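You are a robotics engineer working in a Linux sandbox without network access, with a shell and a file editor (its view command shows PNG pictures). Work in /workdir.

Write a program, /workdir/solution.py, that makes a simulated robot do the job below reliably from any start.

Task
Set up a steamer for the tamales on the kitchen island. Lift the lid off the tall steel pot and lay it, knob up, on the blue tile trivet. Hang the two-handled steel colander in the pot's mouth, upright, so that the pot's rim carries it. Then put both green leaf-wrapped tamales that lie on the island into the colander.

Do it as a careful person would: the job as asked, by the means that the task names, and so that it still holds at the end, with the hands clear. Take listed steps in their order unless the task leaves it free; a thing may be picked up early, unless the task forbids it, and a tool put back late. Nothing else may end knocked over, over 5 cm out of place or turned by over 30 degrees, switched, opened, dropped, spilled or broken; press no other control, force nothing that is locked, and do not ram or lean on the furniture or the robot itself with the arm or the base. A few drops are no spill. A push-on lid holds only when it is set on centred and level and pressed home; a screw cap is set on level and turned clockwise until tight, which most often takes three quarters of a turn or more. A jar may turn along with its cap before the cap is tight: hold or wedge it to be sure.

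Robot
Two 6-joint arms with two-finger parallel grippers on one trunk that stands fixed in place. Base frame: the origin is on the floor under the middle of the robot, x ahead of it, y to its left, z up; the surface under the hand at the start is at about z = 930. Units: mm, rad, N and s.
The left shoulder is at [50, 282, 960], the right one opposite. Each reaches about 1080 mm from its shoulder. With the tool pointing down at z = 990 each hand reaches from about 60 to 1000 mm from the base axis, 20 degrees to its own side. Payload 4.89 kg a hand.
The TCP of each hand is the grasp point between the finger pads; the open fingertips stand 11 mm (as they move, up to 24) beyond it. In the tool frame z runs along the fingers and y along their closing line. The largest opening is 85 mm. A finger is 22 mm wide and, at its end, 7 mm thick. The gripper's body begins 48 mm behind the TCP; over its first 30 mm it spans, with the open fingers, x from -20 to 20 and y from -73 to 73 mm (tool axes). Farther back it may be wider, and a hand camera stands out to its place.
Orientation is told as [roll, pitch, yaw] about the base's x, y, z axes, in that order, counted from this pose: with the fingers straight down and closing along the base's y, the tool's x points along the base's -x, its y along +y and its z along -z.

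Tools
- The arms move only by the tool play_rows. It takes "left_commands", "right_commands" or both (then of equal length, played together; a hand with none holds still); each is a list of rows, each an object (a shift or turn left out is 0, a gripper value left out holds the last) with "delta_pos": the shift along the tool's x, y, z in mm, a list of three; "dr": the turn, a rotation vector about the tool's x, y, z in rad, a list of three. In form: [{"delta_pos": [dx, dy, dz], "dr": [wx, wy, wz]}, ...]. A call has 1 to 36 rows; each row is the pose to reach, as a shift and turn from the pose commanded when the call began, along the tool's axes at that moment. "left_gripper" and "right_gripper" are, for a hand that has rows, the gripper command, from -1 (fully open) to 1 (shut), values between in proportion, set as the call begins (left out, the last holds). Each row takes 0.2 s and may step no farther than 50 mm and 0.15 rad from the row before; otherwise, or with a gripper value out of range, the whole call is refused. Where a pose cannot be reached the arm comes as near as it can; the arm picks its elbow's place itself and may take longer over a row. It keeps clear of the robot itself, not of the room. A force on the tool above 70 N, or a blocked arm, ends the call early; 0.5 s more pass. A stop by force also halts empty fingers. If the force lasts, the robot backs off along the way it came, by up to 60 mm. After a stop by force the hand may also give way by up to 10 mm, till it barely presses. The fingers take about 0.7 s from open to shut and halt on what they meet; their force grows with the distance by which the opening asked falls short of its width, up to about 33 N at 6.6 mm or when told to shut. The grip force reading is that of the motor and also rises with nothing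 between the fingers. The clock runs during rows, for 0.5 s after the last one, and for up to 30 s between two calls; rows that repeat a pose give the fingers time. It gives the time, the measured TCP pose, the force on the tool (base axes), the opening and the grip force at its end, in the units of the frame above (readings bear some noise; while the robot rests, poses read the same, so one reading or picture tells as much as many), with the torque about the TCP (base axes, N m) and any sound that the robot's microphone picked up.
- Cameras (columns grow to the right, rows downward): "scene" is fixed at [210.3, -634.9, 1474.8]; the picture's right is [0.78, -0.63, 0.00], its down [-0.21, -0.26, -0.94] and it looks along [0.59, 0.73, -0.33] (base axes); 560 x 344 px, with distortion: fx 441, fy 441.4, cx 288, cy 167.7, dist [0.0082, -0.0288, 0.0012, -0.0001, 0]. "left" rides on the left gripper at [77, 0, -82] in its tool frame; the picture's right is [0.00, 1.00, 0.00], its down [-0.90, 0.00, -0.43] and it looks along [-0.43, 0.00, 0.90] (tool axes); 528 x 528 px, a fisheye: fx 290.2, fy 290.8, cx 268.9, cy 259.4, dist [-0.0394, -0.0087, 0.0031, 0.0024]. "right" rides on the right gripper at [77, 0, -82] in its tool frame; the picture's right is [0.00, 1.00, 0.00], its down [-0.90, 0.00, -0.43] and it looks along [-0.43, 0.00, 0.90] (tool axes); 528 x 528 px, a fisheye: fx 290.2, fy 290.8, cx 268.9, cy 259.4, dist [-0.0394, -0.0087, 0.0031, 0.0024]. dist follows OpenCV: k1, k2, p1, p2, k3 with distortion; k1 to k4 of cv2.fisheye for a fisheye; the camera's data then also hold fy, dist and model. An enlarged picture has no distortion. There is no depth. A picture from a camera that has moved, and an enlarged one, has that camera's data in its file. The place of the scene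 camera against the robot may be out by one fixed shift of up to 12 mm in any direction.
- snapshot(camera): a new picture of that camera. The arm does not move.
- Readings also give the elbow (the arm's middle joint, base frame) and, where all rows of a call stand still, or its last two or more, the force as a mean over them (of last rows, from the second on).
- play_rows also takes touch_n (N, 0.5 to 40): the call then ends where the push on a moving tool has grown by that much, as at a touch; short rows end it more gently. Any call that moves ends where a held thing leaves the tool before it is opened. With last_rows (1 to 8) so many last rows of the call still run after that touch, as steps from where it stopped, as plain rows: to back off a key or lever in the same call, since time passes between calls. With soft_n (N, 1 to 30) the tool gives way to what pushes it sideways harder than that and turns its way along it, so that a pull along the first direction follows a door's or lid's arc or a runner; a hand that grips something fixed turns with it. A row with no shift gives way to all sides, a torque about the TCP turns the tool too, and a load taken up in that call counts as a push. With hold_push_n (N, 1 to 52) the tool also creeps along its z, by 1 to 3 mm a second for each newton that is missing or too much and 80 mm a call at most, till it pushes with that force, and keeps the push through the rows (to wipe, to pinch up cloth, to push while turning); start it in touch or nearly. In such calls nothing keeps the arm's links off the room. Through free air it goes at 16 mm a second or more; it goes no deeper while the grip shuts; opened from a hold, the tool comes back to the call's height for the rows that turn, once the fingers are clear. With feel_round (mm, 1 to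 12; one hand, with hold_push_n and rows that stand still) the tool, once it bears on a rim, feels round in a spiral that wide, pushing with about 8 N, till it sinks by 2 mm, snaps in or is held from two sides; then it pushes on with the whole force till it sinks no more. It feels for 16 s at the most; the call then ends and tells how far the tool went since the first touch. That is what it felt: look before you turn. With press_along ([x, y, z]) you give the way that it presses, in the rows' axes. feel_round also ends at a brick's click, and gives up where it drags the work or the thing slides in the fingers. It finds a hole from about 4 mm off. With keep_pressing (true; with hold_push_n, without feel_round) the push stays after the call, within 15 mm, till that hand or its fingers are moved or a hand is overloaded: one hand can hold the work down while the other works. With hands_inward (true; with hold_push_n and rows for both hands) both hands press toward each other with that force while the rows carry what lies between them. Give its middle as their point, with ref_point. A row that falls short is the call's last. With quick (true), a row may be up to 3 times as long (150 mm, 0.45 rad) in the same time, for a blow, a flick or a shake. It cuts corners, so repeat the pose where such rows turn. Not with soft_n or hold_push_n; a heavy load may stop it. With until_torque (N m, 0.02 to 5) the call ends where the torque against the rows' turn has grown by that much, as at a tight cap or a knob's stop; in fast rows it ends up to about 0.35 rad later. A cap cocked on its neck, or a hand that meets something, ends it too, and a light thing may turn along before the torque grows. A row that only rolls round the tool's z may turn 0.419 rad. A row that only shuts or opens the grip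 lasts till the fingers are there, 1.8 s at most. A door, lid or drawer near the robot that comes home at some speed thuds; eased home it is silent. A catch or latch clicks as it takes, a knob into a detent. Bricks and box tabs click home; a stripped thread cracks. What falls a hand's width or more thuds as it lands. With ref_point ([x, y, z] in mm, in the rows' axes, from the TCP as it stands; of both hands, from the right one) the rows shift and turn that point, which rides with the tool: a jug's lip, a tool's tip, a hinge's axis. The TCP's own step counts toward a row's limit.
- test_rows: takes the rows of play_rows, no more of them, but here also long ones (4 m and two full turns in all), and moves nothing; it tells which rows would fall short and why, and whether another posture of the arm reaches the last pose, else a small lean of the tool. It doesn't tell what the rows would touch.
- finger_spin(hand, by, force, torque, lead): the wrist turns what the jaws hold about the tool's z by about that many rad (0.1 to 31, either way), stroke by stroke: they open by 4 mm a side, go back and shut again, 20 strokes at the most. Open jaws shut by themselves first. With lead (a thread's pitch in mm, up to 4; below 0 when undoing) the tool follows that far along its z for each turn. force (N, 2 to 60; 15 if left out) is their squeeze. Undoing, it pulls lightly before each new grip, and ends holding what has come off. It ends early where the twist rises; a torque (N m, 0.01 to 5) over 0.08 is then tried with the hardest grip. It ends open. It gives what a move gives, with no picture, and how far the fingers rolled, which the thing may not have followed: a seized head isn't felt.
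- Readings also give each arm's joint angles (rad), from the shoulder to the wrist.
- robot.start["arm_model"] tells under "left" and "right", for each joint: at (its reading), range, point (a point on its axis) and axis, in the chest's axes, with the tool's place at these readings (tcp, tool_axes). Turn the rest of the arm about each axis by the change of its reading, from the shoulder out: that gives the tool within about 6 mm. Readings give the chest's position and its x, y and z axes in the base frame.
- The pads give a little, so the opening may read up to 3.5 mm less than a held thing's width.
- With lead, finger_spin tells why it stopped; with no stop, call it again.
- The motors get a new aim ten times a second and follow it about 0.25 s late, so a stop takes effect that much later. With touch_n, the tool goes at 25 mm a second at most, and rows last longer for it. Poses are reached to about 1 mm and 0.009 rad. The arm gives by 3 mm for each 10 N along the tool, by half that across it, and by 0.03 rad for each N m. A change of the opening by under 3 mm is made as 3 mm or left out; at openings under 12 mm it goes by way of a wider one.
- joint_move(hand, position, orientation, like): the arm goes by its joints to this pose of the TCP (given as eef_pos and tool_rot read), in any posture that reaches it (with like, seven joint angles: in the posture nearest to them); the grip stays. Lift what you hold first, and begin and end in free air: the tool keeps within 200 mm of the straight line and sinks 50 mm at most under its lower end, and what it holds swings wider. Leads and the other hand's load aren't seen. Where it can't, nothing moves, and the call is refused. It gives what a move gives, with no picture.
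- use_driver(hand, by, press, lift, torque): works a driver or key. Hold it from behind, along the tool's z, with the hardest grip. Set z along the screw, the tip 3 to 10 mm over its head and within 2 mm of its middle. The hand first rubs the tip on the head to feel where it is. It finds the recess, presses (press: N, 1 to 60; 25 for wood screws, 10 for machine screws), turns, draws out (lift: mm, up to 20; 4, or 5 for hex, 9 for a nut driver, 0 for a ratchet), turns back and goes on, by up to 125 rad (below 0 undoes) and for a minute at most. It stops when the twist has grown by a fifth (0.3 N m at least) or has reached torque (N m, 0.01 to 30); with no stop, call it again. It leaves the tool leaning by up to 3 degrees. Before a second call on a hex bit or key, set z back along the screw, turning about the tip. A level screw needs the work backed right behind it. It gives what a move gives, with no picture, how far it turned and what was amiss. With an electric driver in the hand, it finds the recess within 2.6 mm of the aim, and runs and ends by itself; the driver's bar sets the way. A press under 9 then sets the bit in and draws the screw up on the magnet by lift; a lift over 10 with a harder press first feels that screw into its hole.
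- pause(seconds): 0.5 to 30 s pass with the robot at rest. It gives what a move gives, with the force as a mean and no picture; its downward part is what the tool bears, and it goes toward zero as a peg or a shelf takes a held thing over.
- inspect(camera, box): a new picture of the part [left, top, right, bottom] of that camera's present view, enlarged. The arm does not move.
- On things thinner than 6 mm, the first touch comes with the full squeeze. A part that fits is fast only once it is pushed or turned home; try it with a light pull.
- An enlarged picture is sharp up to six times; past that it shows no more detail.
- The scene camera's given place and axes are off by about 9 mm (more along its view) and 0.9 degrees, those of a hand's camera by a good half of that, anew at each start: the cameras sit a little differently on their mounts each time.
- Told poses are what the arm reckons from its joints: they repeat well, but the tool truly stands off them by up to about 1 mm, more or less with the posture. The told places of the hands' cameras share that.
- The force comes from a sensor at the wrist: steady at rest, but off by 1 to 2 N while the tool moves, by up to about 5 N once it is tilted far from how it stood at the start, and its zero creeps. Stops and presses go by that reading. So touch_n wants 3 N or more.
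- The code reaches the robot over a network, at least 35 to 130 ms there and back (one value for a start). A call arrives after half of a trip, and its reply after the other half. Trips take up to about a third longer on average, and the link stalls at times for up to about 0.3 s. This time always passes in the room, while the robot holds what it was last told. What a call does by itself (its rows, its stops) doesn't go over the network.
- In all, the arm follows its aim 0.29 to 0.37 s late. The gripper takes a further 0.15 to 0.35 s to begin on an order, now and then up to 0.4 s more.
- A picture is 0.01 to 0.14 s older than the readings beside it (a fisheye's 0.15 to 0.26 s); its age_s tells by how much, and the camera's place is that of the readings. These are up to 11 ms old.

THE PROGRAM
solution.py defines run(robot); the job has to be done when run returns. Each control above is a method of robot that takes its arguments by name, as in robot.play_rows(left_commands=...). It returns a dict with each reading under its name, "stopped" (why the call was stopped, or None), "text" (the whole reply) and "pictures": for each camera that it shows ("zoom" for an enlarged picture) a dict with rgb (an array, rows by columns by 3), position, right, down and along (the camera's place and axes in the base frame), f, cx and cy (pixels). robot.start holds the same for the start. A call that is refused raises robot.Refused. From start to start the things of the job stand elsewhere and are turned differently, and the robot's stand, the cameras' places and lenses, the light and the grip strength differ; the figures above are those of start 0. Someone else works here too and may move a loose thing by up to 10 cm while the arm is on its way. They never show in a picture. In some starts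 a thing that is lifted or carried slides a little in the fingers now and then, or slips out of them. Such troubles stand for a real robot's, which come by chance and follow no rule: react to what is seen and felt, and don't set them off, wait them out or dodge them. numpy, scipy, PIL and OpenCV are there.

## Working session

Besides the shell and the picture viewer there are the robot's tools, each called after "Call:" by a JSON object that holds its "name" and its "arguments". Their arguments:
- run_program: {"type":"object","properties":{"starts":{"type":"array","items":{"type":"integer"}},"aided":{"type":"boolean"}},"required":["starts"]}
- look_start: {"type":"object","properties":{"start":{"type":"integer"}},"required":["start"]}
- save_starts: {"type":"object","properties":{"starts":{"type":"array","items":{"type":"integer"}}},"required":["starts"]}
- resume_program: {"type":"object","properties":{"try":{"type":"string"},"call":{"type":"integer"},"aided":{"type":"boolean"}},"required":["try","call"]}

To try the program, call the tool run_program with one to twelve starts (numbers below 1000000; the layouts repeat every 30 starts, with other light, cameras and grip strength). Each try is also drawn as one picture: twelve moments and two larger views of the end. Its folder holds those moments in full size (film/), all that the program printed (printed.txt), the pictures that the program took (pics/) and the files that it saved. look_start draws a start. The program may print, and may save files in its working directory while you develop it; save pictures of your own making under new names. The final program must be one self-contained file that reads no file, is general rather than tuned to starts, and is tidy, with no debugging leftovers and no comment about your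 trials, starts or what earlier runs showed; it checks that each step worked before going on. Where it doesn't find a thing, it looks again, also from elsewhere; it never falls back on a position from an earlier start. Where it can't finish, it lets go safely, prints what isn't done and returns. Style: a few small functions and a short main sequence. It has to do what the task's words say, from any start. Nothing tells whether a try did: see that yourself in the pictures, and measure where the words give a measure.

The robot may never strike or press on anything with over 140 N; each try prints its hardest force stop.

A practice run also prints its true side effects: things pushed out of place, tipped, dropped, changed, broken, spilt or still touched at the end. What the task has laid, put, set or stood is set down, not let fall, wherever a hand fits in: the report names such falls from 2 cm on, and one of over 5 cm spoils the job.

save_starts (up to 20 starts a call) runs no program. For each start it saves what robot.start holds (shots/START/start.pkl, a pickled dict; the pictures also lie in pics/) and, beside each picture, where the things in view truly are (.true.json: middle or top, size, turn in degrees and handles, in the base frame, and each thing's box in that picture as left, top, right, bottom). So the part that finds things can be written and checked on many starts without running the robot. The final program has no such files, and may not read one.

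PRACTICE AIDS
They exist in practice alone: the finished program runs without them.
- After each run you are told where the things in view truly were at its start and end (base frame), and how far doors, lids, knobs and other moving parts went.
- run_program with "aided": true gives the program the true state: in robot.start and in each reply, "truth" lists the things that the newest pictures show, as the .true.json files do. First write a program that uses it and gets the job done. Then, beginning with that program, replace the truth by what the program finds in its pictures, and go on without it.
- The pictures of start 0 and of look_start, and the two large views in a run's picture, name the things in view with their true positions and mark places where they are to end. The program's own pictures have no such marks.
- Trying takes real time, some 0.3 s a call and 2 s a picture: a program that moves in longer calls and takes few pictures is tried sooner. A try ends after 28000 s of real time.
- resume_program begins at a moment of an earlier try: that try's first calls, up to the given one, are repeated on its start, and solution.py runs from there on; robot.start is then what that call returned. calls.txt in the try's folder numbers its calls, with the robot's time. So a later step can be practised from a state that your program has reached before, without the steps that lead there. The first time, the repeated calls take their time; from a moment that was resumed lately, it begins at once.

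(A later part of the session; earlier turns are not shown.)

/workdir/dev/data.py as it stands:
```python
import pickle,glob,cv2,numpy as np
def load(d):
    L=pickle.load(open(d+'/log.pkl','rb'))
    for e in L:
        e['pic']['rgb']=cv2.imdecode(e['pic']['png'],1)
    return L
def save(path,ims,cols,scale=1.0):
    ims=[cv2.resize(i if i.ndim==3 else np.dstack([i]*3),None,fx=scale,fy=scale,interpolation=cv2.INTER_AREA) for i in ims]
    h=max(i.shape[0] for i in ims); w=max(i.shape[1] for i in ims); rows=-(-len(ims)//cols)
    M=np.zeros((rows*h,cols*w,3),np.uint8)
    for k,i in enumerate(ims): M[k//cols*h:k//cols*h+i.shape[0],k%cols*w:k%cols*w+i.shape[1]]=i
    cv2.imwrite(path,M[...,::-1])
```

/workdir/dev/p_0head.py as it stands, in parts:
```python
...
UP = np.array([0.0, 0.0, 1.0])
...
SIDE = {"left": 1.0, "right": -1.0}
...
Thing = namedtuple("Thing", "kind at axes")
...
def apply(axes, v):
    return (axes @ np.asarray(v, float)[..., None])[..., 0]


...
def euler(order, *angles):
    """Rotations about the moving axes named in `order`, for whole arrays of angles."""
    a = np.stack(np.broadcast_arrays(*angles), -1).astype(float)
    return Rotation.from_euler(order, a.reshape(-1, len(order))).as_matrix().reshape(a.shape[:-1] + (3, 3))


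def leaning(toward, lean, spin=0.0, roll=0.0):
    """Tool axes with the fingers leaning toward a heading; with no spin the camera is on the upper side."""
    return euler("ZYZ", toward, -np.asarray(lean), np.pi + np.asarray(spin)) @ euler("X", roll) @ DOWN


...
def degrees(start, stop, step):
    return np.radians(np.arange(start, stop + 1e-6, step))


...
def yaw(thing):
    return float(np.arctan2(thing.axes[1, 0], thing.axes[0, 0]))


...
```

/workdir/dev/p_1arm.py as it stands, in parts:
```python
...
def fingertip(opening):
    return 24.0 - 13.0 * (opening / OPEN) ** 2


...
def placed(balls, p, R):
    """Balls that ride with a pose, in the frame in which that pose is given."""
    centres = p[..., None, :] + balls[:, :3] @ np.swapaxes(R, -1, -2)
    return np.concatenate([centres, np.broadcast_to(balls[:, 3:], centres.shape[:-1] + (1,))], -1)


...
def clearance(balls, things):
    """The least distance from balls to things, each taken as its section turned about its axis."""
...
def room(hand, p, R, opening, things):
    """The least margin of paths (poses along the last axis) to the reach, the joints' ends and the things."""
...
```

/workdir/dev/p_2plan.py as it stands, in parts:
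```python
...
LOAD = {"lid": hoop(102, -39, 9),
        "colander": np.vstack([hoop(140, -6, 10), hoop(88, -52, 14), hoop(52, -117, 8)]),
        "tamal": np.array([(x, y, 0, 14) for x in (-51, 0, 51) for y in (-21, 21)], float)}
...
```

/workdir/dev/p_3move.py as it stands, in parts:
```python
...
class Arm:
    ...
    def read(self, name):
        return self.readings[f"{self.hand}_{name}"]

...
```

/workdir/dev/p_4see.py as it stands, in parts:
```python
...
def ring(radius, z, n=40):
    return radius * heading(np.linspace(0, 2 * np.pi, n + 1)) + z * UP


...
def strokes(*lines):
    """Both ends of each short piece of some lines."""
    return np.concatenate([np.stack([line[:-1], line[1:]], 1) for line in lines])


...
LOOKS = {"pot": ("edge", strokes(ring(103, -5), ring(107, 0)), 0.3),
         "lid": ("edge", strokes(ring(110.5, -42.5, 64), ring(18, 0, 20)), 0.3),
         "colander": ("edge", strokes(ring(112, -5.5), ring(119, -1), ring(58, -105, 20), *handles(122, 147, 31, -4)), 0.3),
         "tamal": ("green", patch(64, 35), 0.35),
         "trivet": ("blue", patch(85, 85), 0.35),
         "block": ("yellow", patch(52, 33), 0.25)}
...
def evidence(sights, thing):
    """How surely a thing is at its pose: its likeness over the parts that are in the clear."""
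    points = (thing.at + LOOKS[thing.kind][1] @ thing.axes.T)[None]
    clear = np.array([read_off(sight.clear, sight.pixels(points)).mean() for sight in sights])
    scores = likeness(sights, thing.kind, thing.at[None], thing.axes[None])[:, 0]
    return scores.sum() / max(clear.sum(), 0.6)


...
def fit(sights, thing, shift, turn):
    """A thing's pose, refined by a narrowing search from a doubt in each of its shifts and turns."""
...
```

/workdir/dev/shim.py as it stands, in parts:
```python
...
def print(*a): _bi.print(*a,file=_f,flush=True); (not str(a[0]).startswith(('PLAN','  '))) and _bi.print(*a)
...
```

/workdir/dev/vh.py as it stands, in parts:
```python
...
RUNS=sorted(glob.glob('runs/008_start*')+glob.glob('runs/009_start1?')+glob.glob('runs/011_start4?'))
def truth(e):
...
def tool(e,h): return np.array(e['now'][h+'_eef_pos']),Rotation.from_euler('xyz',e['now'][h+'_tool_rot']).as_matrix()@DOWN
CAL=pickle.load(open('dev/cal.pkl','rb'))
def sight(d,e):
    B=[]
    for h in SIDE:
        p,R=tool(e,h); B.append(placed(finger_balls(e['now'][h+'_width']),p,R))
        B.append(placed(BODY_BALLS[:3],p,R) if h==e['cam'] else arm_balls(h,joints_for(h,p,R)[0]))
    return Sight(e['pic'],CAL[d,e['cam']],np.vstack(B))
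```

View /tmp/m.png

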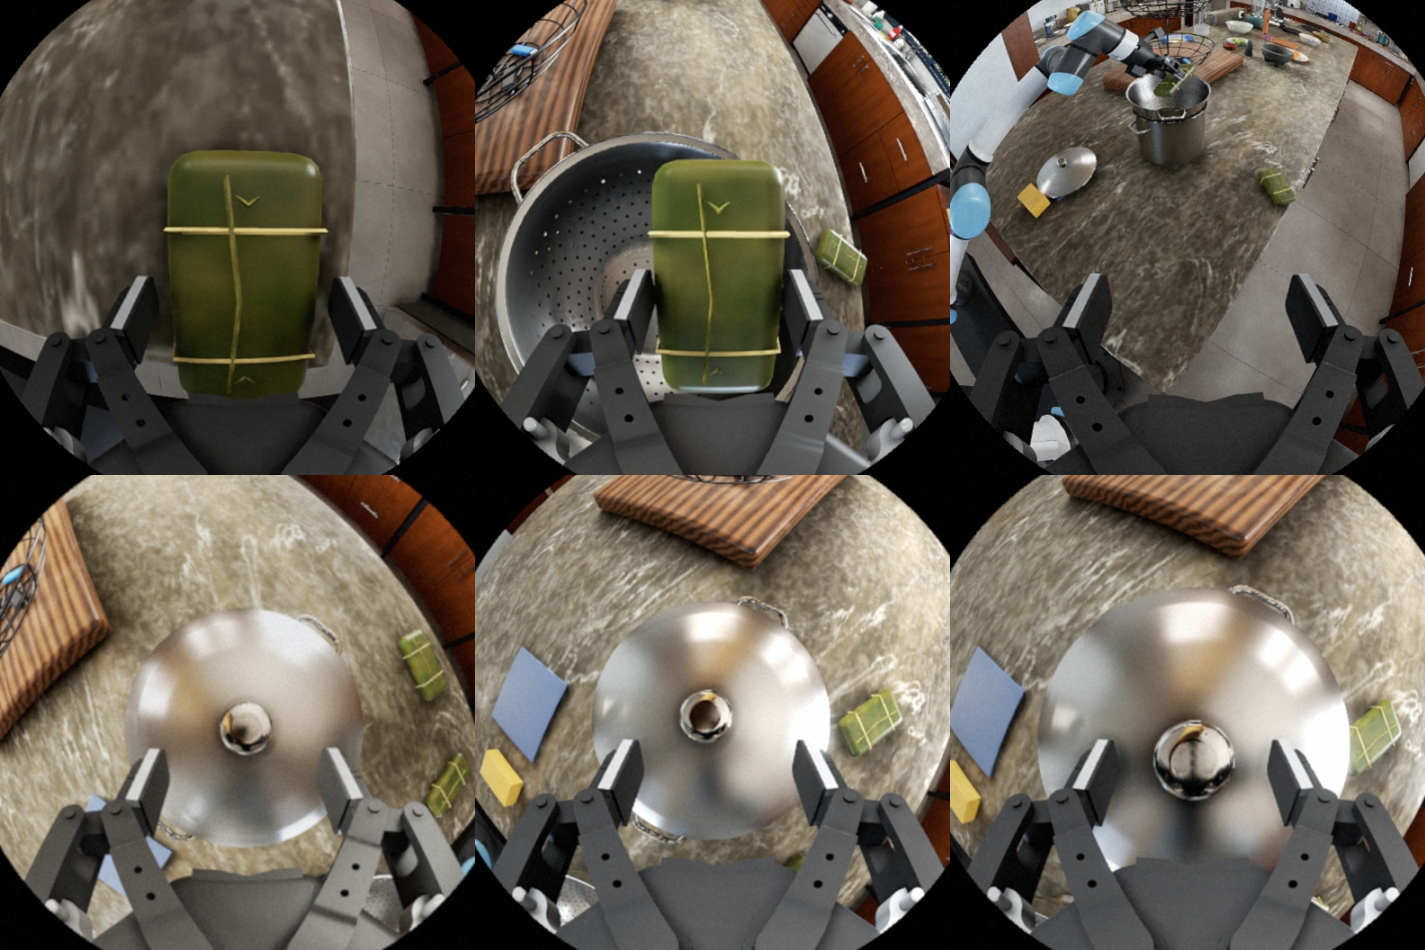

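```bash
cd /workdir && ls runs | tr '\n' ' '; echo; python3 dev/events.py $(ls -d runs/*/ | while read d; do [ -f $d/calls.pkl ] && echo $d; done) 2>&1 | grep -E "==|in hand|left the tool" | awk '/^==/{h=$0;next}{if(h){print h;h=""};print}' | cut -c1-130 | head -80
```

```text
002_start12 003_start19 004_start19 005_start12 005_start8 006_start12 006_start13 007_start19 008_start0 008_start1 008_start2 008_start3 008_start4 008_start5 008_start6 008_start7 008_start8 008_start9 009_start10 009_start11 009_start12 009_start13 009_start14 009_start15 009_start16 009_start17 009_start18 009_start7 010_start10 010_start13 010_start17 010_start18 011_start14 011_start42 011_start45 011_start7 012_start2 012_start45 012_start8 
== runs/008_start0/
  17 47.8 in hand  pot lid [-8.  3.  8.] tilt 0->4 z 1006.0
== runs/008_start3/
  16 41.5 in hand  pot lid [-4. -0.  5.] tilt 0->1 z 1144.0
== runs/008_start4/
  90 192.7 in hand ed tamal [-3.  0.  6.] tilt 0->0 z 1176.0
== runs/008_start5/
  54 123.8 in hand ed tamal [-2.  1.  5.] tilt 1->0 z 1180.0
  73 164.1 stopped in row 5 (right hand): the held thing left the tool; the comma {}
  89 204.3 stopped in row 9 (right hand): the held thing left the tool; the comma {'heard': 'thud'}
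== runs/008_start7/
  36 89.2 in hand colander [-2. -3.  7.] tilt 1->1 z 1194.0
  93 219.6 in hand ed tamal [-16.  -0.  11.] tilt 0->0 z 950.0
== runs/009_start12/
  50 110.3 stopped in row 4 (left hand): the held thing left the tool; the comman {}
  75 163.4 stopped in row 23 (left hand): the held thing left the tool; the comma {}
== runs/009_start14/
  57 131.7 stopped in row 6 (left hand): the held thing left the tool; the comman {}
  86 194.7 in hand ed tamal [-37. -22. -33.] tilt 0->0 z 944.0
  93 213.0 in hand ed tamal [-23.  -1. -31.] tilt 0->0 z 944.0
  100 231.1 in hand ed tamal [-18.   3. -24.] tilt 0->0 z 944.0
  107 249.1 in hand ed tamal [-15.   7. -20.] tilt 0->0 z 944.0
== runs/009_start7/
  56 136.1 in hand ed tamal [-3.  0.  6.] tilt 0->2 z 1181.0
  73 169.1 stopped in row 4 (right hand): the held thing left the tool; the comma {}
  87 197.7 stopped in row 4 (right hand): the held thing left the tool; the comma {}
  102 230.4 stopped in row 7 (right hand): the held thing left the tool; the comma {}
  119 269.8 in hand ed tamal [-3.  1. 10.] tilt 0->12 z 1231.0
== runs/011_start14/
  72 170.2 in hand ed tamal [ 12. -20.  17.] tilt 0->1 z 943.0
  86 201.6 in hand ed tamal [-8. -0.  7.] tilt 0->0 z 982.0
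  101 226.3 stopped in row 4 (left hand): the held thing left the tool; the comman {}
  106 237.1 in hand ed tamal [-2.  1.  5.] tilt 0->1 z 1182.0
  110 242.1 stopped in row 17 (left hand): the held thing left the tool; the comma {}
== runs/011_start42/
  51 115.1 stopped in row 4 (left hand): the held thing left the tool; the comman {}
== runs/011_start7/
  51 126.0 stopped in row 4 (left hand): the held thing left the tool; the comman {}
  77 181.5 in hand ed tamal [-8.  0.  6.] tilt 0->1 z 982.0
== runs/012_start45/
  81 164.5 in hand ed tamal [-6. -1.  7.] tilt 1->27 z 1184.0
  86 170.8 stopped in row 13 (left hand): the held thing left the tool; the comma {'heard': 'thud'}
== runs/012_start8/
  66 114.8 in hand colander [-1.  3.  4.] tilt 0->2 z 1016.0
```

```bash
cd /workdir && python3 - <<'E'
import json,glob
for s in range(20):
    T=json.load(open(sorted(glob.glob(f'shots/{s}/pics/*scene.true.json'))[0]))
    T=T if isinstance(T,list) else T.get('things',T)
    print(s,' '.join(f"{t['name'][-6:]}{[int(v) for v in (t.get('centre') or t.get('top'))[:2]]}"+(f"@{t.get('yaw')}" if 'tamal' in t['name'] else '') for t in T if any(k in t['name'] for k in('pot','tamal','colander','trivet')) and 'lid' not in t['name']))
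E
```

```text
0 trivet[959, 465] lander[567, 242] ck pot[935, 117]  tamal[688, -66]@-102.0  tamal[963, -205]@55.0
1 trivet[803, 373] lander[551, 80] ck pot[909, 67]  tamal[768, -266]@102.0  tamal[1014, -179]@-174.0
2 trivet[806, 311] lander[516, 24] ck pot[878, -12]  tamal[546, -298]@100.0  tamal[788, -363]@-5.0
3 trivet[889, 361] lander[487, 78] ck pot[889, 80]  tamal[473, -198]@-166.0  tamal[808, -157]@-87.0
4 trivet[937, 350] lander[573, 45] ck pot[916, 86]  tamal[493, -282]@56.0  tamal[936, -262]@1.0
5 trivet[837, 351] lander[480, 20] ck pot[778, 0]  tamal[485, -302]@-72.0  tamal[710, -251]@-17.0
6 trivet[992, 328] lander[710, 92] ck pot[963, -39]  tamal[786, -207]@91.0  tamal[1006, -262]@-135.0
7 trivet[918, 402] lander[501, 153] ck pot[799, 100]  tamal[437, -180]@68.0  tamal[995, 18]@45.0
8 trivet[699, 318] lander[488, -37] ck pot[885, -6]  tamal[748, -312]@-96.0  tamal[1038, -225]@154.0
9 trivet[769, 438] lander[536, 93] ck pot[940, 73]  tamal[692, -199]@-27.0  tamal[870, -197]@-57.0
10 trivet[810, 383] lander[518, -39] ck pot[921, 72]  tamal[525, -313]@161.0  tamal[1022, -283]@0.0
11 trivet[644, 314] lander[504, -94] ck pot[824, -79]  tamal[431, -336]@-171.0  tamal[828, -355]@-126.0
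12 trivet[850, 365] lander[552, 83] ck pot[1005, 82]  tamal[619, -166]@168.0  tamal[856, -204]@145.0
13 trivet[837, 445] lander[513, 209] ck pot[850, 158]  tamal[552, -155]@2.0  tamal[740, -188]@12.0
14 trivet[827, 385] lander[511, 20] ck pot[906, 41]  tamal[646, -232]@139.0  tamal[1018, -167]@-57.0
15 trivet[677, 239] lander[490, -27] ck pot[965, 15]  tamal[430, -347]@3.0  tamal[992, -348]@-125.0
16 trivet[800, 387] lander[499, 80] ck pot[871, 66]  tamal[504, -175]@-82.0  tamal[942, -223]@25.0
17 trivet[845, 418] lander[501, 172] ck pot[957, 163]  tamal[553, -169]@-8.0  tamal[682, -273]@-81.0
18 trivet[953, 369] lander[586, 48] ck pot[934, 32]  tamal[706, -235]@173.0  tamal[913, -312]@95.0
19 trivet[914, 368] lander[550, 35] ck pot[958, 82]  tamal[777, -178]@176.0  tamal[960, -362]@-143.0
```

```bash
cd /workdir && python3 - <<'E'
import pickle,numpy as np
for d,ns in [('011_start42',[51]),('011_start7',[51,77]),('011_start14',[86,101,106,110]),('008_start5',[54,73,89]),('008_start4',[90]),('009_start12',[50,75])]:
    C=pickle.load(open(f'runs/{d}/calls.pkl','rb'))
    for n0 in ns:
        print('==',d,n0)
        for c in C[n0-2:n0+2]:
            n=c['now']; h=C[n0]['hand']
            if not c['fresh']: continue
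            p=np.array(n[h+'_eef_pos'])
            T=sorted([t for t in c['truth'] or [] if 'tamal' in t['name']],key=lambda t:np.linalg.norm(p-t['centre']))[:1]
            print('  ',c['n'],{k[-7:]:round(v,2) for k,v in c['kw'].items() if isinstance(v,(int,float))},n['clock'],p.round().tolist(),np.round(n[h+'_tool_rot'],2).tolist(),n[h+'_width'],n[h+'_finger_force'],(c['stopped'] or '')[:18],[(t['centre'],t.get('tilt')) for t in T])
E
```

```text
== 011_start42 51
   49 {} 111.2 [607.0, -163.0, 975.0] [0.0, 0.45, 2.93] 85.1 0.0  [([619.0, -166.0, 944.0], 0)]
   50 {'touch_n': 6} 112.9 [615.0, -166.0, 953.0] [-0.0, 0.46, 2.93] 85.1 0.0  [([619.0, -166.0, 944.0], 0)]
   51 {'gripper': -0.57} 115.1 [615.0, -166.0, 953.0] [-0.0, 0.46, 2.93] 67.2 0.1 stopped in row 4 ( [([619.0, -167.0, 944.0], 0)]
   52 {} 116.0 [615.0, -166.0, 953.0] [-0.0, 0.46, 2.93] 67.2 0.4  [([619.0, -167.0, 944.0], 0)]
== 011_start7 51
   49 {} 121.9 [440.0, -171.0, 976.0] [0.0, 0.35, 1.19] 85.1 0.1  [([437.0, -180.0, 944.0], 0)]
   50 {'touch_n': 6} 123.7 [439.0, -177.0, 953.0] [-0.0, 0.35, 1.18] 85.1 0.0  [([437.0, -180.0, 944.0], 0)]
   51 {'gripper': -0.57} 126.0 [439.0, -177.0, 953.0] [-0.0, 0.35, 1.18] 69.3 10.6 stopped in row 4 ( [([437.0, -180.0, 944.0], 0)]
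   52 {} 127.0 [439.0, -177.0, 953.0] [-0.0, 0.35, 1.18] 68.0 2.6  [([437.0, -180.0, 944.0], 0)]
== 011_start7 77
   75 {} 173.4 [989.0, 11.0, 953.0] [-0.01, 0.98, -2.29] 66.3 11.2  [([996.0, 19.0, 944.0], 0)]
   76 {} 175.0 [979.0, 12.0, 979.0] [0.0, 0.98, -2.28] 66.3 9.7  [([986.0, 20.0, 970.0], 0)]
   77 {} 181.5 [567.0, -44.0, 1001.0] [-0.0, 0.98, -0.68] 65.7 8.5  [([559.0, -38.0, 982.0], 1)]
== 011_start14 86
   84 {} 193.2 [945.0, -221.0, 953.0] [-0.0, 0.87, -1.61] 66.1 7.4  [([946.0, -211.0, 944.0], 0)]
   85 {} 194.8 [934.0, -221.0, 982.0] [-0.0, 0.87, -1.61] 65.5 7.2  [([935.0, -212.0, 973.0], 0)]
   86 {} 201.6 [606.0, -4.0, 1001.0] [0.0, 0.87, -0.73] 65.5 6.7  [([599.0, 2.0, 982.0], 0)]
== 011_start14 101
   99 {} 222.6 [589.0, 10.0, 975.0] [0.0, 0.46, 2.39] 85.1 0.1  [([599.0, 1.0, 944.0], 0)]
   100 {'touch_n': 6} 224.4 [596.0, 4.0, 953.0] [-0.01, 0.45, 2.39] 85.1 0.0  [([599.0, 1.0, 944.0], 0)]
   101 {'gripper': -0.57} 226.3 [597.0, 4.0, 953.0] [-0.0, 0.45, 2.39] 67.1 0.1 stopped in row 4 ( [([599.0, 1.0, 944.0], 0)]
   102 {} 227.3 [597.0, 4.0, 953.0] [-0.0, 0.45, 2.39] 67.1 0.1  [([599.0, 1.0, 944.0], 0)]
== 011_start14 106
   104 {} 229.9 [597.0, 4.0, 953.0] [-0.0, 0.45, 2.39] 64.1 2.8  [([599.0, 1.0, 944.0], 0)]
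   105 {} 231.4 [586.0, 4.0, 982.0] [-0.0, 0.45, 2.39] 64.1 2.5  [([589.0, 2.0, 973.0], 0)]
   106 {} 237.1 [876.0, 58.0, 1197.0] [0.0, 0.46, 2.62] 64.1 2.4  [([879.0, 56.0, 1182.0], 1)]
== 011_start14 110
   109 {} 238.3 [877.0, 56.0, 1197.0] [0.0, 0.45, 2.63] 64.1 2.1  [([880.0, 55.0, 1182.0], 1)]
   110 {'touch_n': 5} 242.1 [900.0, 45.0, 1119.0] [-0.0, 0.45, 2.61] 64.1 3.0 stopped in row 17  [([904.0, 43.0, 1102.0], 15)]
   111 {'gripper': -0.88} 244.3 [901.0, 45.0, 1119.0] [-0.0, 0.45, 2.61] 79.9 0.1  [([898.0, 47.0, 1100.0], 15)]
== 008_start5 54
   52 {} 116.4 [483.0, -299.0, 953.0] [-0.0, 0.35, 1.89] 65.9 6.7  [([484.0, -303.0, 944.0], 0)]
   53 {} 117.9 [474.0, -299.0, 982.0] [0.0, 0.34, 1.88] 65.9 6.0  [([475.0, -303.0, 973.0], 1)]
   54 {} 123.8 [775.0, 3.0, 1195.0] [-0.01, 0.35, 2.62] 65.9 5.7  [([778.0, 0.0, 1180.0], 0)]
== 008_start5 73
   71 {} 160.8 [708.0, -250.0, 952.0] [-0.0, 0.35, 2.84] 65.9 6.2  [([710.0, -251.0, 944.0], 0)]
   72 {} 162.3 [697.0, -250.0, 983.0] [0.0, 0.35, 2.85] 65.9 6.1  [([700.0, -251.0, 974.0], 0)]
   73 {} 164.1 [629.0, -257.0, 1093.0] [0.0, 0.35, 2.85] 64.0 0.1 stopped in row 5 ( [([678.0, -258.0, 944.0], 0)]
   74 {'gripper': -0.88} 165.9 [629.0, -257.0, 1093.0] [0.0, 0.35, 2.85] 80.0 0.0  [([678.0, -258.0, 944.0], 0)]
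== 008_start5 89
   87 {} 200.3 [676.0, -257.0, 952.0] [0.0, 0.35, 2.56] 65.9 6.6  [([678.0, -259.0, 944.0], 0)]
   88 {} 201.8 [666.0, -256.0, 982.0] [0.0, 0.35, 2.57] 65.9 6.2  [([667.0, -257.0, 974.0], 0)]
   89 {} 204.3 [602.0, -242.0, 1149.0] [0.0, 0.35, 2.64] 64.0 0.0 stopped in row 9 ( [([578.0, -278.0, 944.0], 0)]
   90 {'gripper': -0.88} 206.2 [602.0, -242.0, 1149.0] [0.0, 0.35, 2.64] 80.0 0.0  [([578.0, -278.0, 944.0], 0)]
== 008_start4 90
   88 {} 185.5 [598.0, 3.0, 953.0] [-0.0, 0.46, 2.27] 66.4 5.7  [([601.0, 0.0, 944.0], 0)]
   89 {} 187.0 [589.0, 4.0, 983.0] [-0.0, 0.46, 2.27] 66.0 5.6  [([591.0, 0.0, 973.0], 0)]
   90 {} 192.7 [889.0, 102.0, 1192.0] [0.0, 0.45, 2.62] 66.0 5.1  [([892.0, 99.0, 1176.0], 0)]
== 009_start12 50
   48 {} 106.5 [607.0, -163.0, 976.0] [0.0, 0.45, 2.93] 85.1 0.1  [([619.0, -166.0, 944.0], 0)]
   49 {'touch_n': 6} 108.1 [614.0, -165.0, 952.0] [0.0, 0.45, 2.93] 85.1 0.2  [([619.0, -166.0, 944.0], 0)]
   50 {'gripper': -0.58} 110.3 [614.0, -165.0, 952.0] [0.0, 0.45, 2.94] 76.9 0.4 stopped in row 4 ( [([619.0, -166.0, 944.0], 0)]
   51 {} 111.1 [614.0, -165.0, 953.0] [0.0, 0.45, 2.94] 67.3 2.9  [([619.0, -166.0, 944.0], 0)]
== 009_start12 75
   73 {} 156.2 [852.0, -201.0, 955.0] [-0.07, 0.55, 2.43] 68.6 5.3  [([856.0, -205.0, 944.0], 0)]
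   74 {} 157.8 [841.0, -201.0, 986.0] [-0.09, 0.56, 2.41] 68.3 4.1  [([846.0, -204.0, 974.0], 2)]
   75 {} 163.4 [979.0, 89.0, 1198.0] [-0.1, 0.73, 2.75] 64.4 13.1 stopped in row 23  [([987.0, 88.0, 1183.0], 12)]
   76 {'touch_n': 5} 167.2 [979.0, 90.0, 1127.0] [-0.1, 0.73, 2.75] 67.7 0.7 stopped in row 16  [([996.0, 85.0, 1100.0], 16)]
```

```bash
cd /workdir && cat > dev/slide.py <<'E'
import pickle,sys,numpy as np
from scipy.spatial.transform import Rotation as Ro
for d in sys.argv[1:]:
    C=pickle.load(open(d+'/calls.pkl','rb')); out=[]
    for h in ('left','right'):
        seq=[]
        for c in C+[None]:
            if c is not None and (not c['fresh'] or not c['truth']): continue
            n=c and c['now']
            if c and 55<n[h+'_width']<72 and n[h+'_finger_force']>1.5:
                p=np.array(n[h+'_eef_pos']); T=sorted([t for t in c['truth'] if 'tamal' in t['name']],key=lambda t:np.linalg.norm(p-t['centre']))
                if T and np.linalg.norm(p-T[0]['centre'])<50:
                    R=Ro.from_euler('xyz',n[h+'_tool_rot']).as_matrix()@np.diag([-1,1,-1])
                    seq.append((n['clock'],(T[0]['centre']-p)@R,n[h+'_finger_force'],n[h+'_width'],T[0]['centre'][2]))
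            elif seq:
                up=[k for k,s in enumerate(seq) if s[4]>955]
                if up:
                    a=seq[max(up[0]-1,0)]; b=seq[up[min(1,len(up)-1)]]
                    out.append(f"F{a[2]:.0f}>{b[2]:.0f} w{a[3]:.0f} d{np.linalg.norm(b[1]-a[1]):.1f}")
                seq=[]
    if out: print(d[-13:],' | '.join(out))
E
python3 dev/slide.py $(ls -d runs/* | while read d; do [ -f $d/calls.pkl ] && echo $d; done)
```

```text
ns/008_start0 F9>8 w66 d4.9 | F8>8 w66 d0.8 | F8>8 w66 d0.5
ns/008_start1 F8>8 w66 d0.6 | F8>7 w66 d1.0 | F9>8 w66 d0.9 | F20>20 w69 d1.1
ns/008_start2 F7>6 w66 d0.5 | F15>13 w69 d2.5
ns/008_start3 F8>8 w66 d0.1 | F9>8 w66 d0.5
ns/008_start4 F6>5 w66 d0.8 | F6>5 w66 d7.0 | F6>5 w66 d0.6
ns/008_start5 F7>6 w66 d6.1 | F6>6 w66 d0.8 | F6>6 w66 d0.7 | F7>6 w66 d1.1
ns/008_start6 F7>6 w66 d1.5 | F6>6 w66 d1.2
ns/008_start7 F8>7 w66 d0.4 | F12>11 w67 d0.3 | F14>14 w68 d0.8 | F14>13 w68 d0.9 | F17>16 w70 d0.2
ns/008_start8 F6>5 w66 d0.6 | F14>6 w68 d2.7 | F5>5 w66 d0.5
ns/008_start9 F5>5 w66 d0.2 | F6>5 w66 d0.3 | F6>5 w66 d0.2
s/009_start10 F5>5 w66 d0.5 | F5>4 w67 d0.9 | F8>4 w70 d2.1
s/009_start11 F10>9 w66 d1.3 | F9>9 w66 d1.1
s/009_start12 F6>5 w66 d0.3 | F5>13 w69 d4.8
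s/009_start13 F7>6 w66 d1.1 | F7>7 w66 d0.6
s/009_start14 F7>5 w69 d0.7 | F7>6 w66 d3.2
s/009_start15 F9>7 w66 d1.8 | F8>5 w66 d0.3
s/009_start16 F6>6 w66 d0.5 | F6>6 w66 d0.5
s/009_start17 F10>9 w66 d0.7 | F9>10 w66 d3.1
s/009_start18 F8>8 w66 d0.6 | F9>8 w66 d0.2 | F12>11 w67 d0.8
ns/009_start7 F9>7 w66 d6.6 | F6>4 w69 d1.2 | F5>3 w69 d3.1 | F11>4 w70 d4.5 | F8>8 w66 d13.7
s/010_start10 F11>11 w65 d0.8
s/010_start13 F11>11 w65 d0.4
s/010_start17 F16>15 w64 d0.7
s/010_start18 F18>18 w63 d0.6
s/011_start14 F14>12 w67 d0.8 | F3>2 w64 d5.7 | F7>7 w66 d10.5
s/011_start42 F6>5 w65 d0.6 | F15>14 w67 d0.5
ns/011_start7 F9>8 w66 d1.2 | F8>6 w66 d3.2 | F11>8 w66 d10.2
s/012_start45 F10>8 w66 d9.8
ns/012_start8 F7>6 w66 d0.4 | F12>10 w68 d1.7 | F8>7 w66 d0.2
```

```bash
cd /workdir && cat > /tmp/t1.py <<'E'
exec(open('dev/vh.py').read())
L=load('runs/012_start45'); e=[e for e in L if e['n']==83][0]
W=truth(e); print({k:(v.at,round(np.degrees(yaw(v)))) for k,v in W.items()})
print(e['truth'])
p,R=tool(e,'left'); print(p,R)
E
python3 /tmp/t1.py
```

```text
{'lid': (array([675., 235., 986.]), 38), 'trivet': (array([677., 239., 938.]), 83), 'colander': (array([ 964. ,   18. , 1149.5]), -138), 'pot': (array([ 964.,   16., 1102.]), -8), 'tamal0': (array([ 965.,   -6., 1184.]), 0), 'tamal1': (array([ 992., -348.,  944.]), -125)}
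[{'name': 'stock pot lid', 'centre': [675.0, 235.0, 965.0], 'size': [221.0, 221.0, 54.0], 'yaw': 38.0, 'tilt': 0, 'foot_top_z': [938.0, 992.0], 'handles': [[675.0, 235.0, 987.0]]}, {'name': 'tile trivet', 'centre': [677.0, 239.0, 934.0], 'size': [170.0, 170.0, 8.0], 'yaw': 83.0, 'tilt': 0, 'foot_top_z': [930.0, 938.0]}, {'name': 'colander', 'centre': [964.0, 18.0, 1087.0], 'size': [300.0, 236.0, 125.0], 'yaw': -138.0, 'tilt': 2, 'foot_top_z': [1019.0, 1156.0], 'handles': [[855.0, -83.0, 1144.0], [1074.0, 114.0, 1148.0]]}, {'name': 'stock pot', 'centre': [964.0, 16.0, 1016.0], 'size': [277.0, 219.0, 172.0], 'yaw': -8.0, 'tilt': 0, 'foot_top_z': [930.0, 1102.0], 'handles': [[1098.0, -4.0, 1075.0], [831.0, 35.0, 1075.0]]}, {'name': 'leaf-wrapped tamal', 'centre': [965.0, -6.0, 1184.0], 'size': [130.0, 70.0, 28.0], 'yaw': 0.0, 'tilt': 27, 'foot_top_z': [1139.0, 1230.0]}, {'name': 'leaf-wrapped tamal', 'centre': [992.0, -348.0, 944.0], 'size': [130.0, 70.0, 28.0], 'yaw': -125.0, 'tilt': 0, 'foot_top_z': [930.0, 958.0]}]
[ 956.2    0.8 1202.2] [[ 0.77 -0.12  0.62]
 [ 0.1  -0.95 -0.31]
 [ 0.62  0.3  -0.72]]
```

```bash
cd /workdir && cat dev/v10.py; python3 - <<'E'
import sys; sys.path.insert(0,'dev')
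from data import *
from collections import Counter
print(Counter(e['tag'] for e in pickle.load(open('runs/009_start10/log.pkl','rb'))))
E
```

```text
exec(open('dev/vh.py').read())
from collections import defaultdict
for k in LOOKS: LOOKS[k]=LOOKS[k][:2]+(0.02,)
R=defaultdict(list); ims=[]
def draw(s,things):
    im=s.picture['rgb'].copy()
    for t,c in things:
        for u,v in s.pixels(t.at+LOOKS[t.kind][1][:,0]@t.axes.T): cv2.circle(im,(round(u),round(v)),1,c,-1)
    return im
for d in RUNS:
    L=load(d); n=int(d.split('start')[1])
    for e in L:
        if e['tag'].startswith('close'):
            kind=e['tag'][6:]; s=sight(d,e); p=tool(e,e['cam'])[0]
            t=min((t for t in truth(e).values() if t.kind==kind),key=lambda t:gap(t.at,p))
            F=find([s],kind,t.at[2],t.at+[20,20,0]); f=F[0] if F else t._replace(at=t.at+999)
            R[kind].append([*(f.at-t.at)[:2],gap(f.at,t.at),abs((np.degrees(yaw(f)-yaw(t))+90)%180-90),evidence([s],f),evidence([s],F[1]) if F[1:] else 0,n])
            if gap(f.at,t.at)>5 or kind=='tamal' and evidence([s],f)<.55: print(d,e['n'],kind,np.round(R[kind][-1],2)); ims.append(draw(s,[(f,(255,0,0))]))
for k,A in R.items(): print(k,len(A)); print(np.percentile(np.array(A)[:,:6],[0,50,90,100],axis=0).round(2))
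save('pics/a.png',ims[:12],4,.5)
Counter({'survey': 12, 'load tamal': 6, 'start': 3, 'close tamal': 3, 'cal': 2, 'load lid': 2, 'load colander': 2, 'close lid': 1, 'close colander': 1})
```

```bash
cd /workdir && cat > dev/v11.py <<'E'
exec(open('dev/vh.py').read())
import re
for d in glob.glob('runs/012*'):
    c=re.findall(r'CAL \[(.*?)\] \[(.*?)\]',open(d+'/trace.txt').read())
    for h,(a,b) in zip(SIDE,c): CAL[d,h]=np.r_[np.array(a.split(),float),np.radians(np.array(b.split(),float))]
pats={'rim':strokes(ring(110.5,-42.5,64)),'knob':strokes(ring(18,0,20)),'knob19':strokes(ring(19,0,20)),'knob17':strokes(ring(17,2,20))}
for d in RUNS+sorted(glob.glob('runs/012*')):
    L=load(d); seen=set()
    for e in L:
        if e['tag'] in('close lid','at lid') and (e['tag'],e['cam']) not in seen:
            seen.add((e['tag'],e['cam']))
            s=sight(d,e); t=truth(e)['lid']; out=[]
            for k,pat in pats.items():
                LOOKS['lid']=('edge',pat,0.0)
                f=fit([s],t,[1.5,1.5,0],0); out.append(f'{k} {evidence([s],f):.2f} {(f.at-t.at)[:2].round(1)}')
            print(d[5:],e['tag'][:2],' | '.join(out))
E
python3 dev/v11.py
```

```text
008_start0 cl rim 0.31 [-0.4 -1.3] | knob 0.54 [-0.1  0.5] | knob19 0.48 [ 0.  -0.6] | knob17 0.50 [0.6 0.6]
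008_start1 cl rim 0.41 [-0.9  1.6] | knob 0.54 [1.4 2.3] | knob19 0.48 [0.3 2.1] | knob17 0.53 [0.8 1.6]
008_start2 cl rim 0.25 [0.5 0.1] | knob 0.47 [0.8 0.6] | knob19 0.48 [ 0.7 -0.1] | knob17 0.51 [ 1.9 -0.1]
008_start3 cl rim 0.40 [ 1.5 -0.5] | knob 0.55 [1.1 0.7] | knob19 0.46 [1.4 0.1] | knob17 0.52 [1.2 0.7]
008_start4 cl rim 0.38 [-0.7  0.2] | knob 0.57 [-0.5  1.4] | knob19 0.49 [0.4 0.5] | knob17 0.52 [-0.1  1.5]
008_start5 cl rim 0.47 [ 0.6 -0.1] | knob 0.60 [ 0.9 -0.2] | knob19 0.51 [ 1.3 -1. ] | knob17 0.58 [ 0.7 -0.3]
008_start6 cl rim 0.27 [ 0.9 -4. ] | knob 0.47 [-1.2 -2.6] | knob19 0.44 [-0.8 -2.9] | knob17 0.49 [-0.5 -2.4]
008_start7 cl rim 0.33 [-0.9  2.9] | knob 0.59 [0.5 1.6] | knob19 0.52 [0.8 1.3] | knob17 0.58 [0.6 0.9]
008_start8 cl rim 0.19 [-0.7  3.2] | knob 0.51 [0.1 1.1] | knob19 0.50 [0.1 0.1] | knob17 0.47 [1.  1.3]
008_start9 cl rim 0.37 [-0.3 -2.2] | knob 0.57 [ 0.1 -1.5] | knob19 0.51 [ 0.4 -1.5] | knob17 0.56 [ 0.3 -1.6]
009_start10 cl rim 0.41 [-1.2 -2.5] | knob 0.50 [-2.1 -1.4] | knob19 0.45 [-1.6 -2.3] | knob17 0.48 [-2.2 -1.1]
009_start11 cl rim 0.36 [-0.3 -2.1] | knob 0.58 [-0.6 -2.4] | knob19 0.52 [-0.6 -3. ] | knob17 0.55 [ 0.2 -2.9]
009_start12 cl rim 0.24 [-2.6  1.3] | knob 0.56 [ 1.6 -1.5] | knob19 0.57 [ 1.1 -1.6] | knob17 0.52 [ 1.  -1.3]
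009_start13 cl rim 0.62 [-1.   0.1] | knob 0.56 [-1.4  1. ] | knob19 0.49 [-1.2  0. ] | knob17 0.50 [-1.   1.5]
009_start14 cl rim 0.43 [-0.4 -1.5] | knob 0.60 [ 0.7 -0.5] | knob19 0.56 [ 0.1 -0.9] | knob17 0.53 [ 0.7 -0.9]
009_start15 cl rim 0.36 [0.6 0.9] | knob 0.49 [0.5 0.2] | knob19 0.46 [ 0.2 -0.5] | knob17 0.50 [-0.  0.]
009_start16 cl rim 0.49 [ 0.2 -0.9] | knob 0.60 [ 0.4 -0.1] | knob19 0.55 [ 0.5 -0.6] | knob17 0.59 [ 0.8 -0.8]
009_start17 cl rim 0.36 [2.2 0.3] | knob 0.54 [-0.3  1.1] | knob19 0.52 [0.4 0.7] | knob17 0.53 [-0.2  1. ]
009_start18 cl rim 0.28 [-1.5 -0.7] | knob 0.51 [0.2 1.2] | knob19 0.46 [-1.4  1.5] | knob17 0.55 [-1.1  0.4]
011_start42 cl rim 0.40 [ 2.3 -1.9] | knob 0.47 [ 2.2 -0.3] | knob19 0.37 [2.3 1.4] | knob17 0.46 [2.  0.3]
011_start45 cl rim 0.52 [ 0.2 -0.3] | knob 0.54 [-0.2 -0.8] | knob19 0.48 [ 0.2 -1.1] | knob17 0.46 [ 0.2 -1. ]
012_start2 cl rim 0.16 [-1.7 -1.6] | knob 0.53 [-0.3  1.6] | knob19 0.52 [-0.5  1.5] | knob17 0.53 [0.6 0.9]
012_start45 cl rim 0.54 [0.1 0.5] | knob 0.53 [ 0.2 -0.5] | knob19 0.49 [ 0.2 -1.2] | knob17 0.53 [ 0.3 -0.8]
012_start45 at rim 0.37 [1.1 1.1] | knob 0.51 [ 0.7 -0.9] | knob19 0.45 [ 1.  -1.4] | knob17 0.56 [ 0.5 -0.6]
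012_start8 cl rim 0.20 [-0.1 -1.9] | knob 0.58 [-1.3 -0.5] | knob19 0.55 [-1.1 -1. ] | knob17 0.50 [-0.7 -0.4]
012_start8 at rim 0.18 [1.5 2.4] | knob 0.50 [-1.7 -1.2] | knob19 0.54 [-1.5 -1.5] | knob17 0.44 [-1.2 -1.7]
012_start8 cl rim 0.30 [-0.  -0.3] | knob 0.60 [0.7 0.9] | knob19 0.55 [0.7 0.5] | knob17 0.57 [0.7 0.6]
012_start8 at rim 0.29 [ 0.8 -1.6] | knob 0.58 [-0.3  1.3] | knob19 0.55 [-0.1  1.2] | knob17 0.51 [0.1 0.7]
```

```bash
cd /workdir && cat > /tmp/t2.py <<'E'
exec(open('dev/vh.py').read())
def study(pos,hand,cyaw,depth,fix={}):
    col=Thing('colander',np.array([*pos,1150.]),euler('Z',cyaw)); pot=Thing('pot',np.array([*pos,1102.]),np.eye(3))
    # lean, back, spin, slope, bank, dx, dy, roll
    names=['lean','back','spin','slope','bank','dx','dy','roll']
    lo=np.array([-.2,0,-1.4,-.7,-.5,-30,-30,-.07]); hi=np.array([1.1,10,1.4,.5,.5,30,30,.07])
    for k,v in fix.items(): lo[names.index(k)],hi[names.index(k)]=v
    rng=np.random.default_rng(0); m=(lo+hi)/2; C=np.diag(((hi-lo)/2.5)**2+1e-9)
    for it in range(25):
        x=np.clip(rng.multivariate_normal(m,C,1500),lo,hi); lean,back,spin,slope,bank,dx,dy,roll=x.T
        ga=euler('X',roll)@leaning(0,lean); high=fingertip(64)*np.cos(lean)+11*abs(np.sin(lean))+42*abs(np.sin(roll))-11
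        gp=high[:,None]*UP-back[:,None]*[1,0,0]
        ax=euler('ZYX',spin,slope,bank); at=col.at+np.c_[dx,dy,-depth+0*dx]
        p=at+apply(ax,gp); R=ax@ga
        P=np.stack([p,p],1); RR=np.stack([R,R],1)
        s=np.minimum(room(hand,P,RR,80,[col,pot]),clearance(placed(LOAD['tamal'],at,ax),[col])+3)
        b=x[np.argsort(-s)[:100]]; m=b.mean(0); C=np.cov(b.T)*1.2+1e-9*np.eye(8)
    m=m.copy(); m[[0,2,3,4,7]]=np.degrees(m[[0,2,3,4,7]])
    return f'{s.max():5.1f} '+' '.join(f'{n}={v:.0f}' for n,v in zip(names,m))
for pos in [(965,15),(1005,82),(963,-39),(1005,0)]:
    for hand in SIDE:
        if (hand=='left')!=(pos[1]>=0): continue
        for depth in (64,48,32):
            print(pos,hand,depth,study(pos,hand,-2.4,depth))
            print('      no shift   ',study(pos,hand,-2.4,depth,dict(dx=(0,0),dy=(0,0))))
E
python3 /tmp/t2.py
```

```text
(965, 15) left 64   9.0 lean=21 back=0 spin=17 slope=-8 bank=-27 dx=20 dy=-19 roll=-4
      no shift      2.8 lean=50 back=1 spin=-38 slope=15 bank=7 dx=0 dy=0 roll=4
(965, 15) left 48  12.2 lean=35 back=2 spin=4 slope=0 bank=-26 dx=16 dy=-24 roll=-4
      no shift      8.1 lean=42 back=0 spin=-43 slope=7 bank=10 dx=0 dy=0 roll=4
(965, 15) left 32  15.8 lean=38 back=0 spin=-48 slope=-5 bank=19 dx=26 dy=-4 roll=4
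      no shift     12.5 lean=58 back=0 spin=-9 slope=19 bank=-13 dx=0 dy=0 roll=-4
(1005, 82) left 64   5.4 lean=26 back=0 spin=-33 slope=-21 bank=2 dx=29 dy=-16 roll=4
      no shift     -0.0 lean=44 back=4 spin=-30 slope=8 bank=7 dx=0 dy=0 roll=2
(1005, 82) left 48   8.1 lean=16 back=0 spin=-50 slope=-33 bank=15 dx=29 dy=-27 roll=2
      no shift      4.3 lean=40 back=3 spin=-39 slope=3 bank=10 dx=0 dy=0 roll=4
(1005, 82) left 32  11.2 lean=49 back=6 spin=-40 slope=4 bank=28 dx=28 dy=-2 roll=-4
      no shift      9.2 lean=47 back=0 spin=-40 slope=7 bank=14 dx=0 dy=0 roll=4
(963, -39) right 64  10.6 lean=23 back=0 spin=55 slope=-11 bank=-16 dx=21 dy=7 roll=-4
      no shift      6.2 lean=45 back=0 spin=25 slope=11 bank=-4 dx=0 dy=0 roll=4
(963, -39) right 48  15.0 lean=31 back=0 spin=48 slope=-7 bank=-15 dx=24 dy=3 roll=-4
      no shift     11.0 lean=47 back=0 spin=26 slope=11 bank=-4 dx=0 dy=0 roll=4
(963, -39) right 32  19.1 lean=24 back=0 spin=29 slope=-22 bank=-2 dx=25 dy=12 roll=-0
      no shift     16.1 lean=50 back=0 spin=41 slope=14 bank=-12 dx=0 dy=0 roll=-4
(1005, 0) left 64  -0.0 lean=49 back=5 spin=-19 slope=-11 bank=-3 dx=9 dy=-3 roll=0
      no shift     -0.1 lean=47 back=4 spin=-20 slope=-8 bank=-4 dx=0 dy=0 roll=0
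(1005, 0) left 48  -0.0 lean=41 back=5 spin=-16 slope=-19 bank=-4 dx=7 dy=2 roll=-0
      no shift     -0.0 lean=34 back=4 spin=-33 slope=-18 bank=-13 dx=0 dy=0 roll=-1
(1005, 0) left 32  10.3 lean=56 back=10 spin=-28 slope=15 bank=4 dx=-29 dy=17 roll=-4
      no shift     -0.0 lean=41 back=3 spin=-42 slope=-7 bank=7 dx=0 dy=0 roll=-0
```

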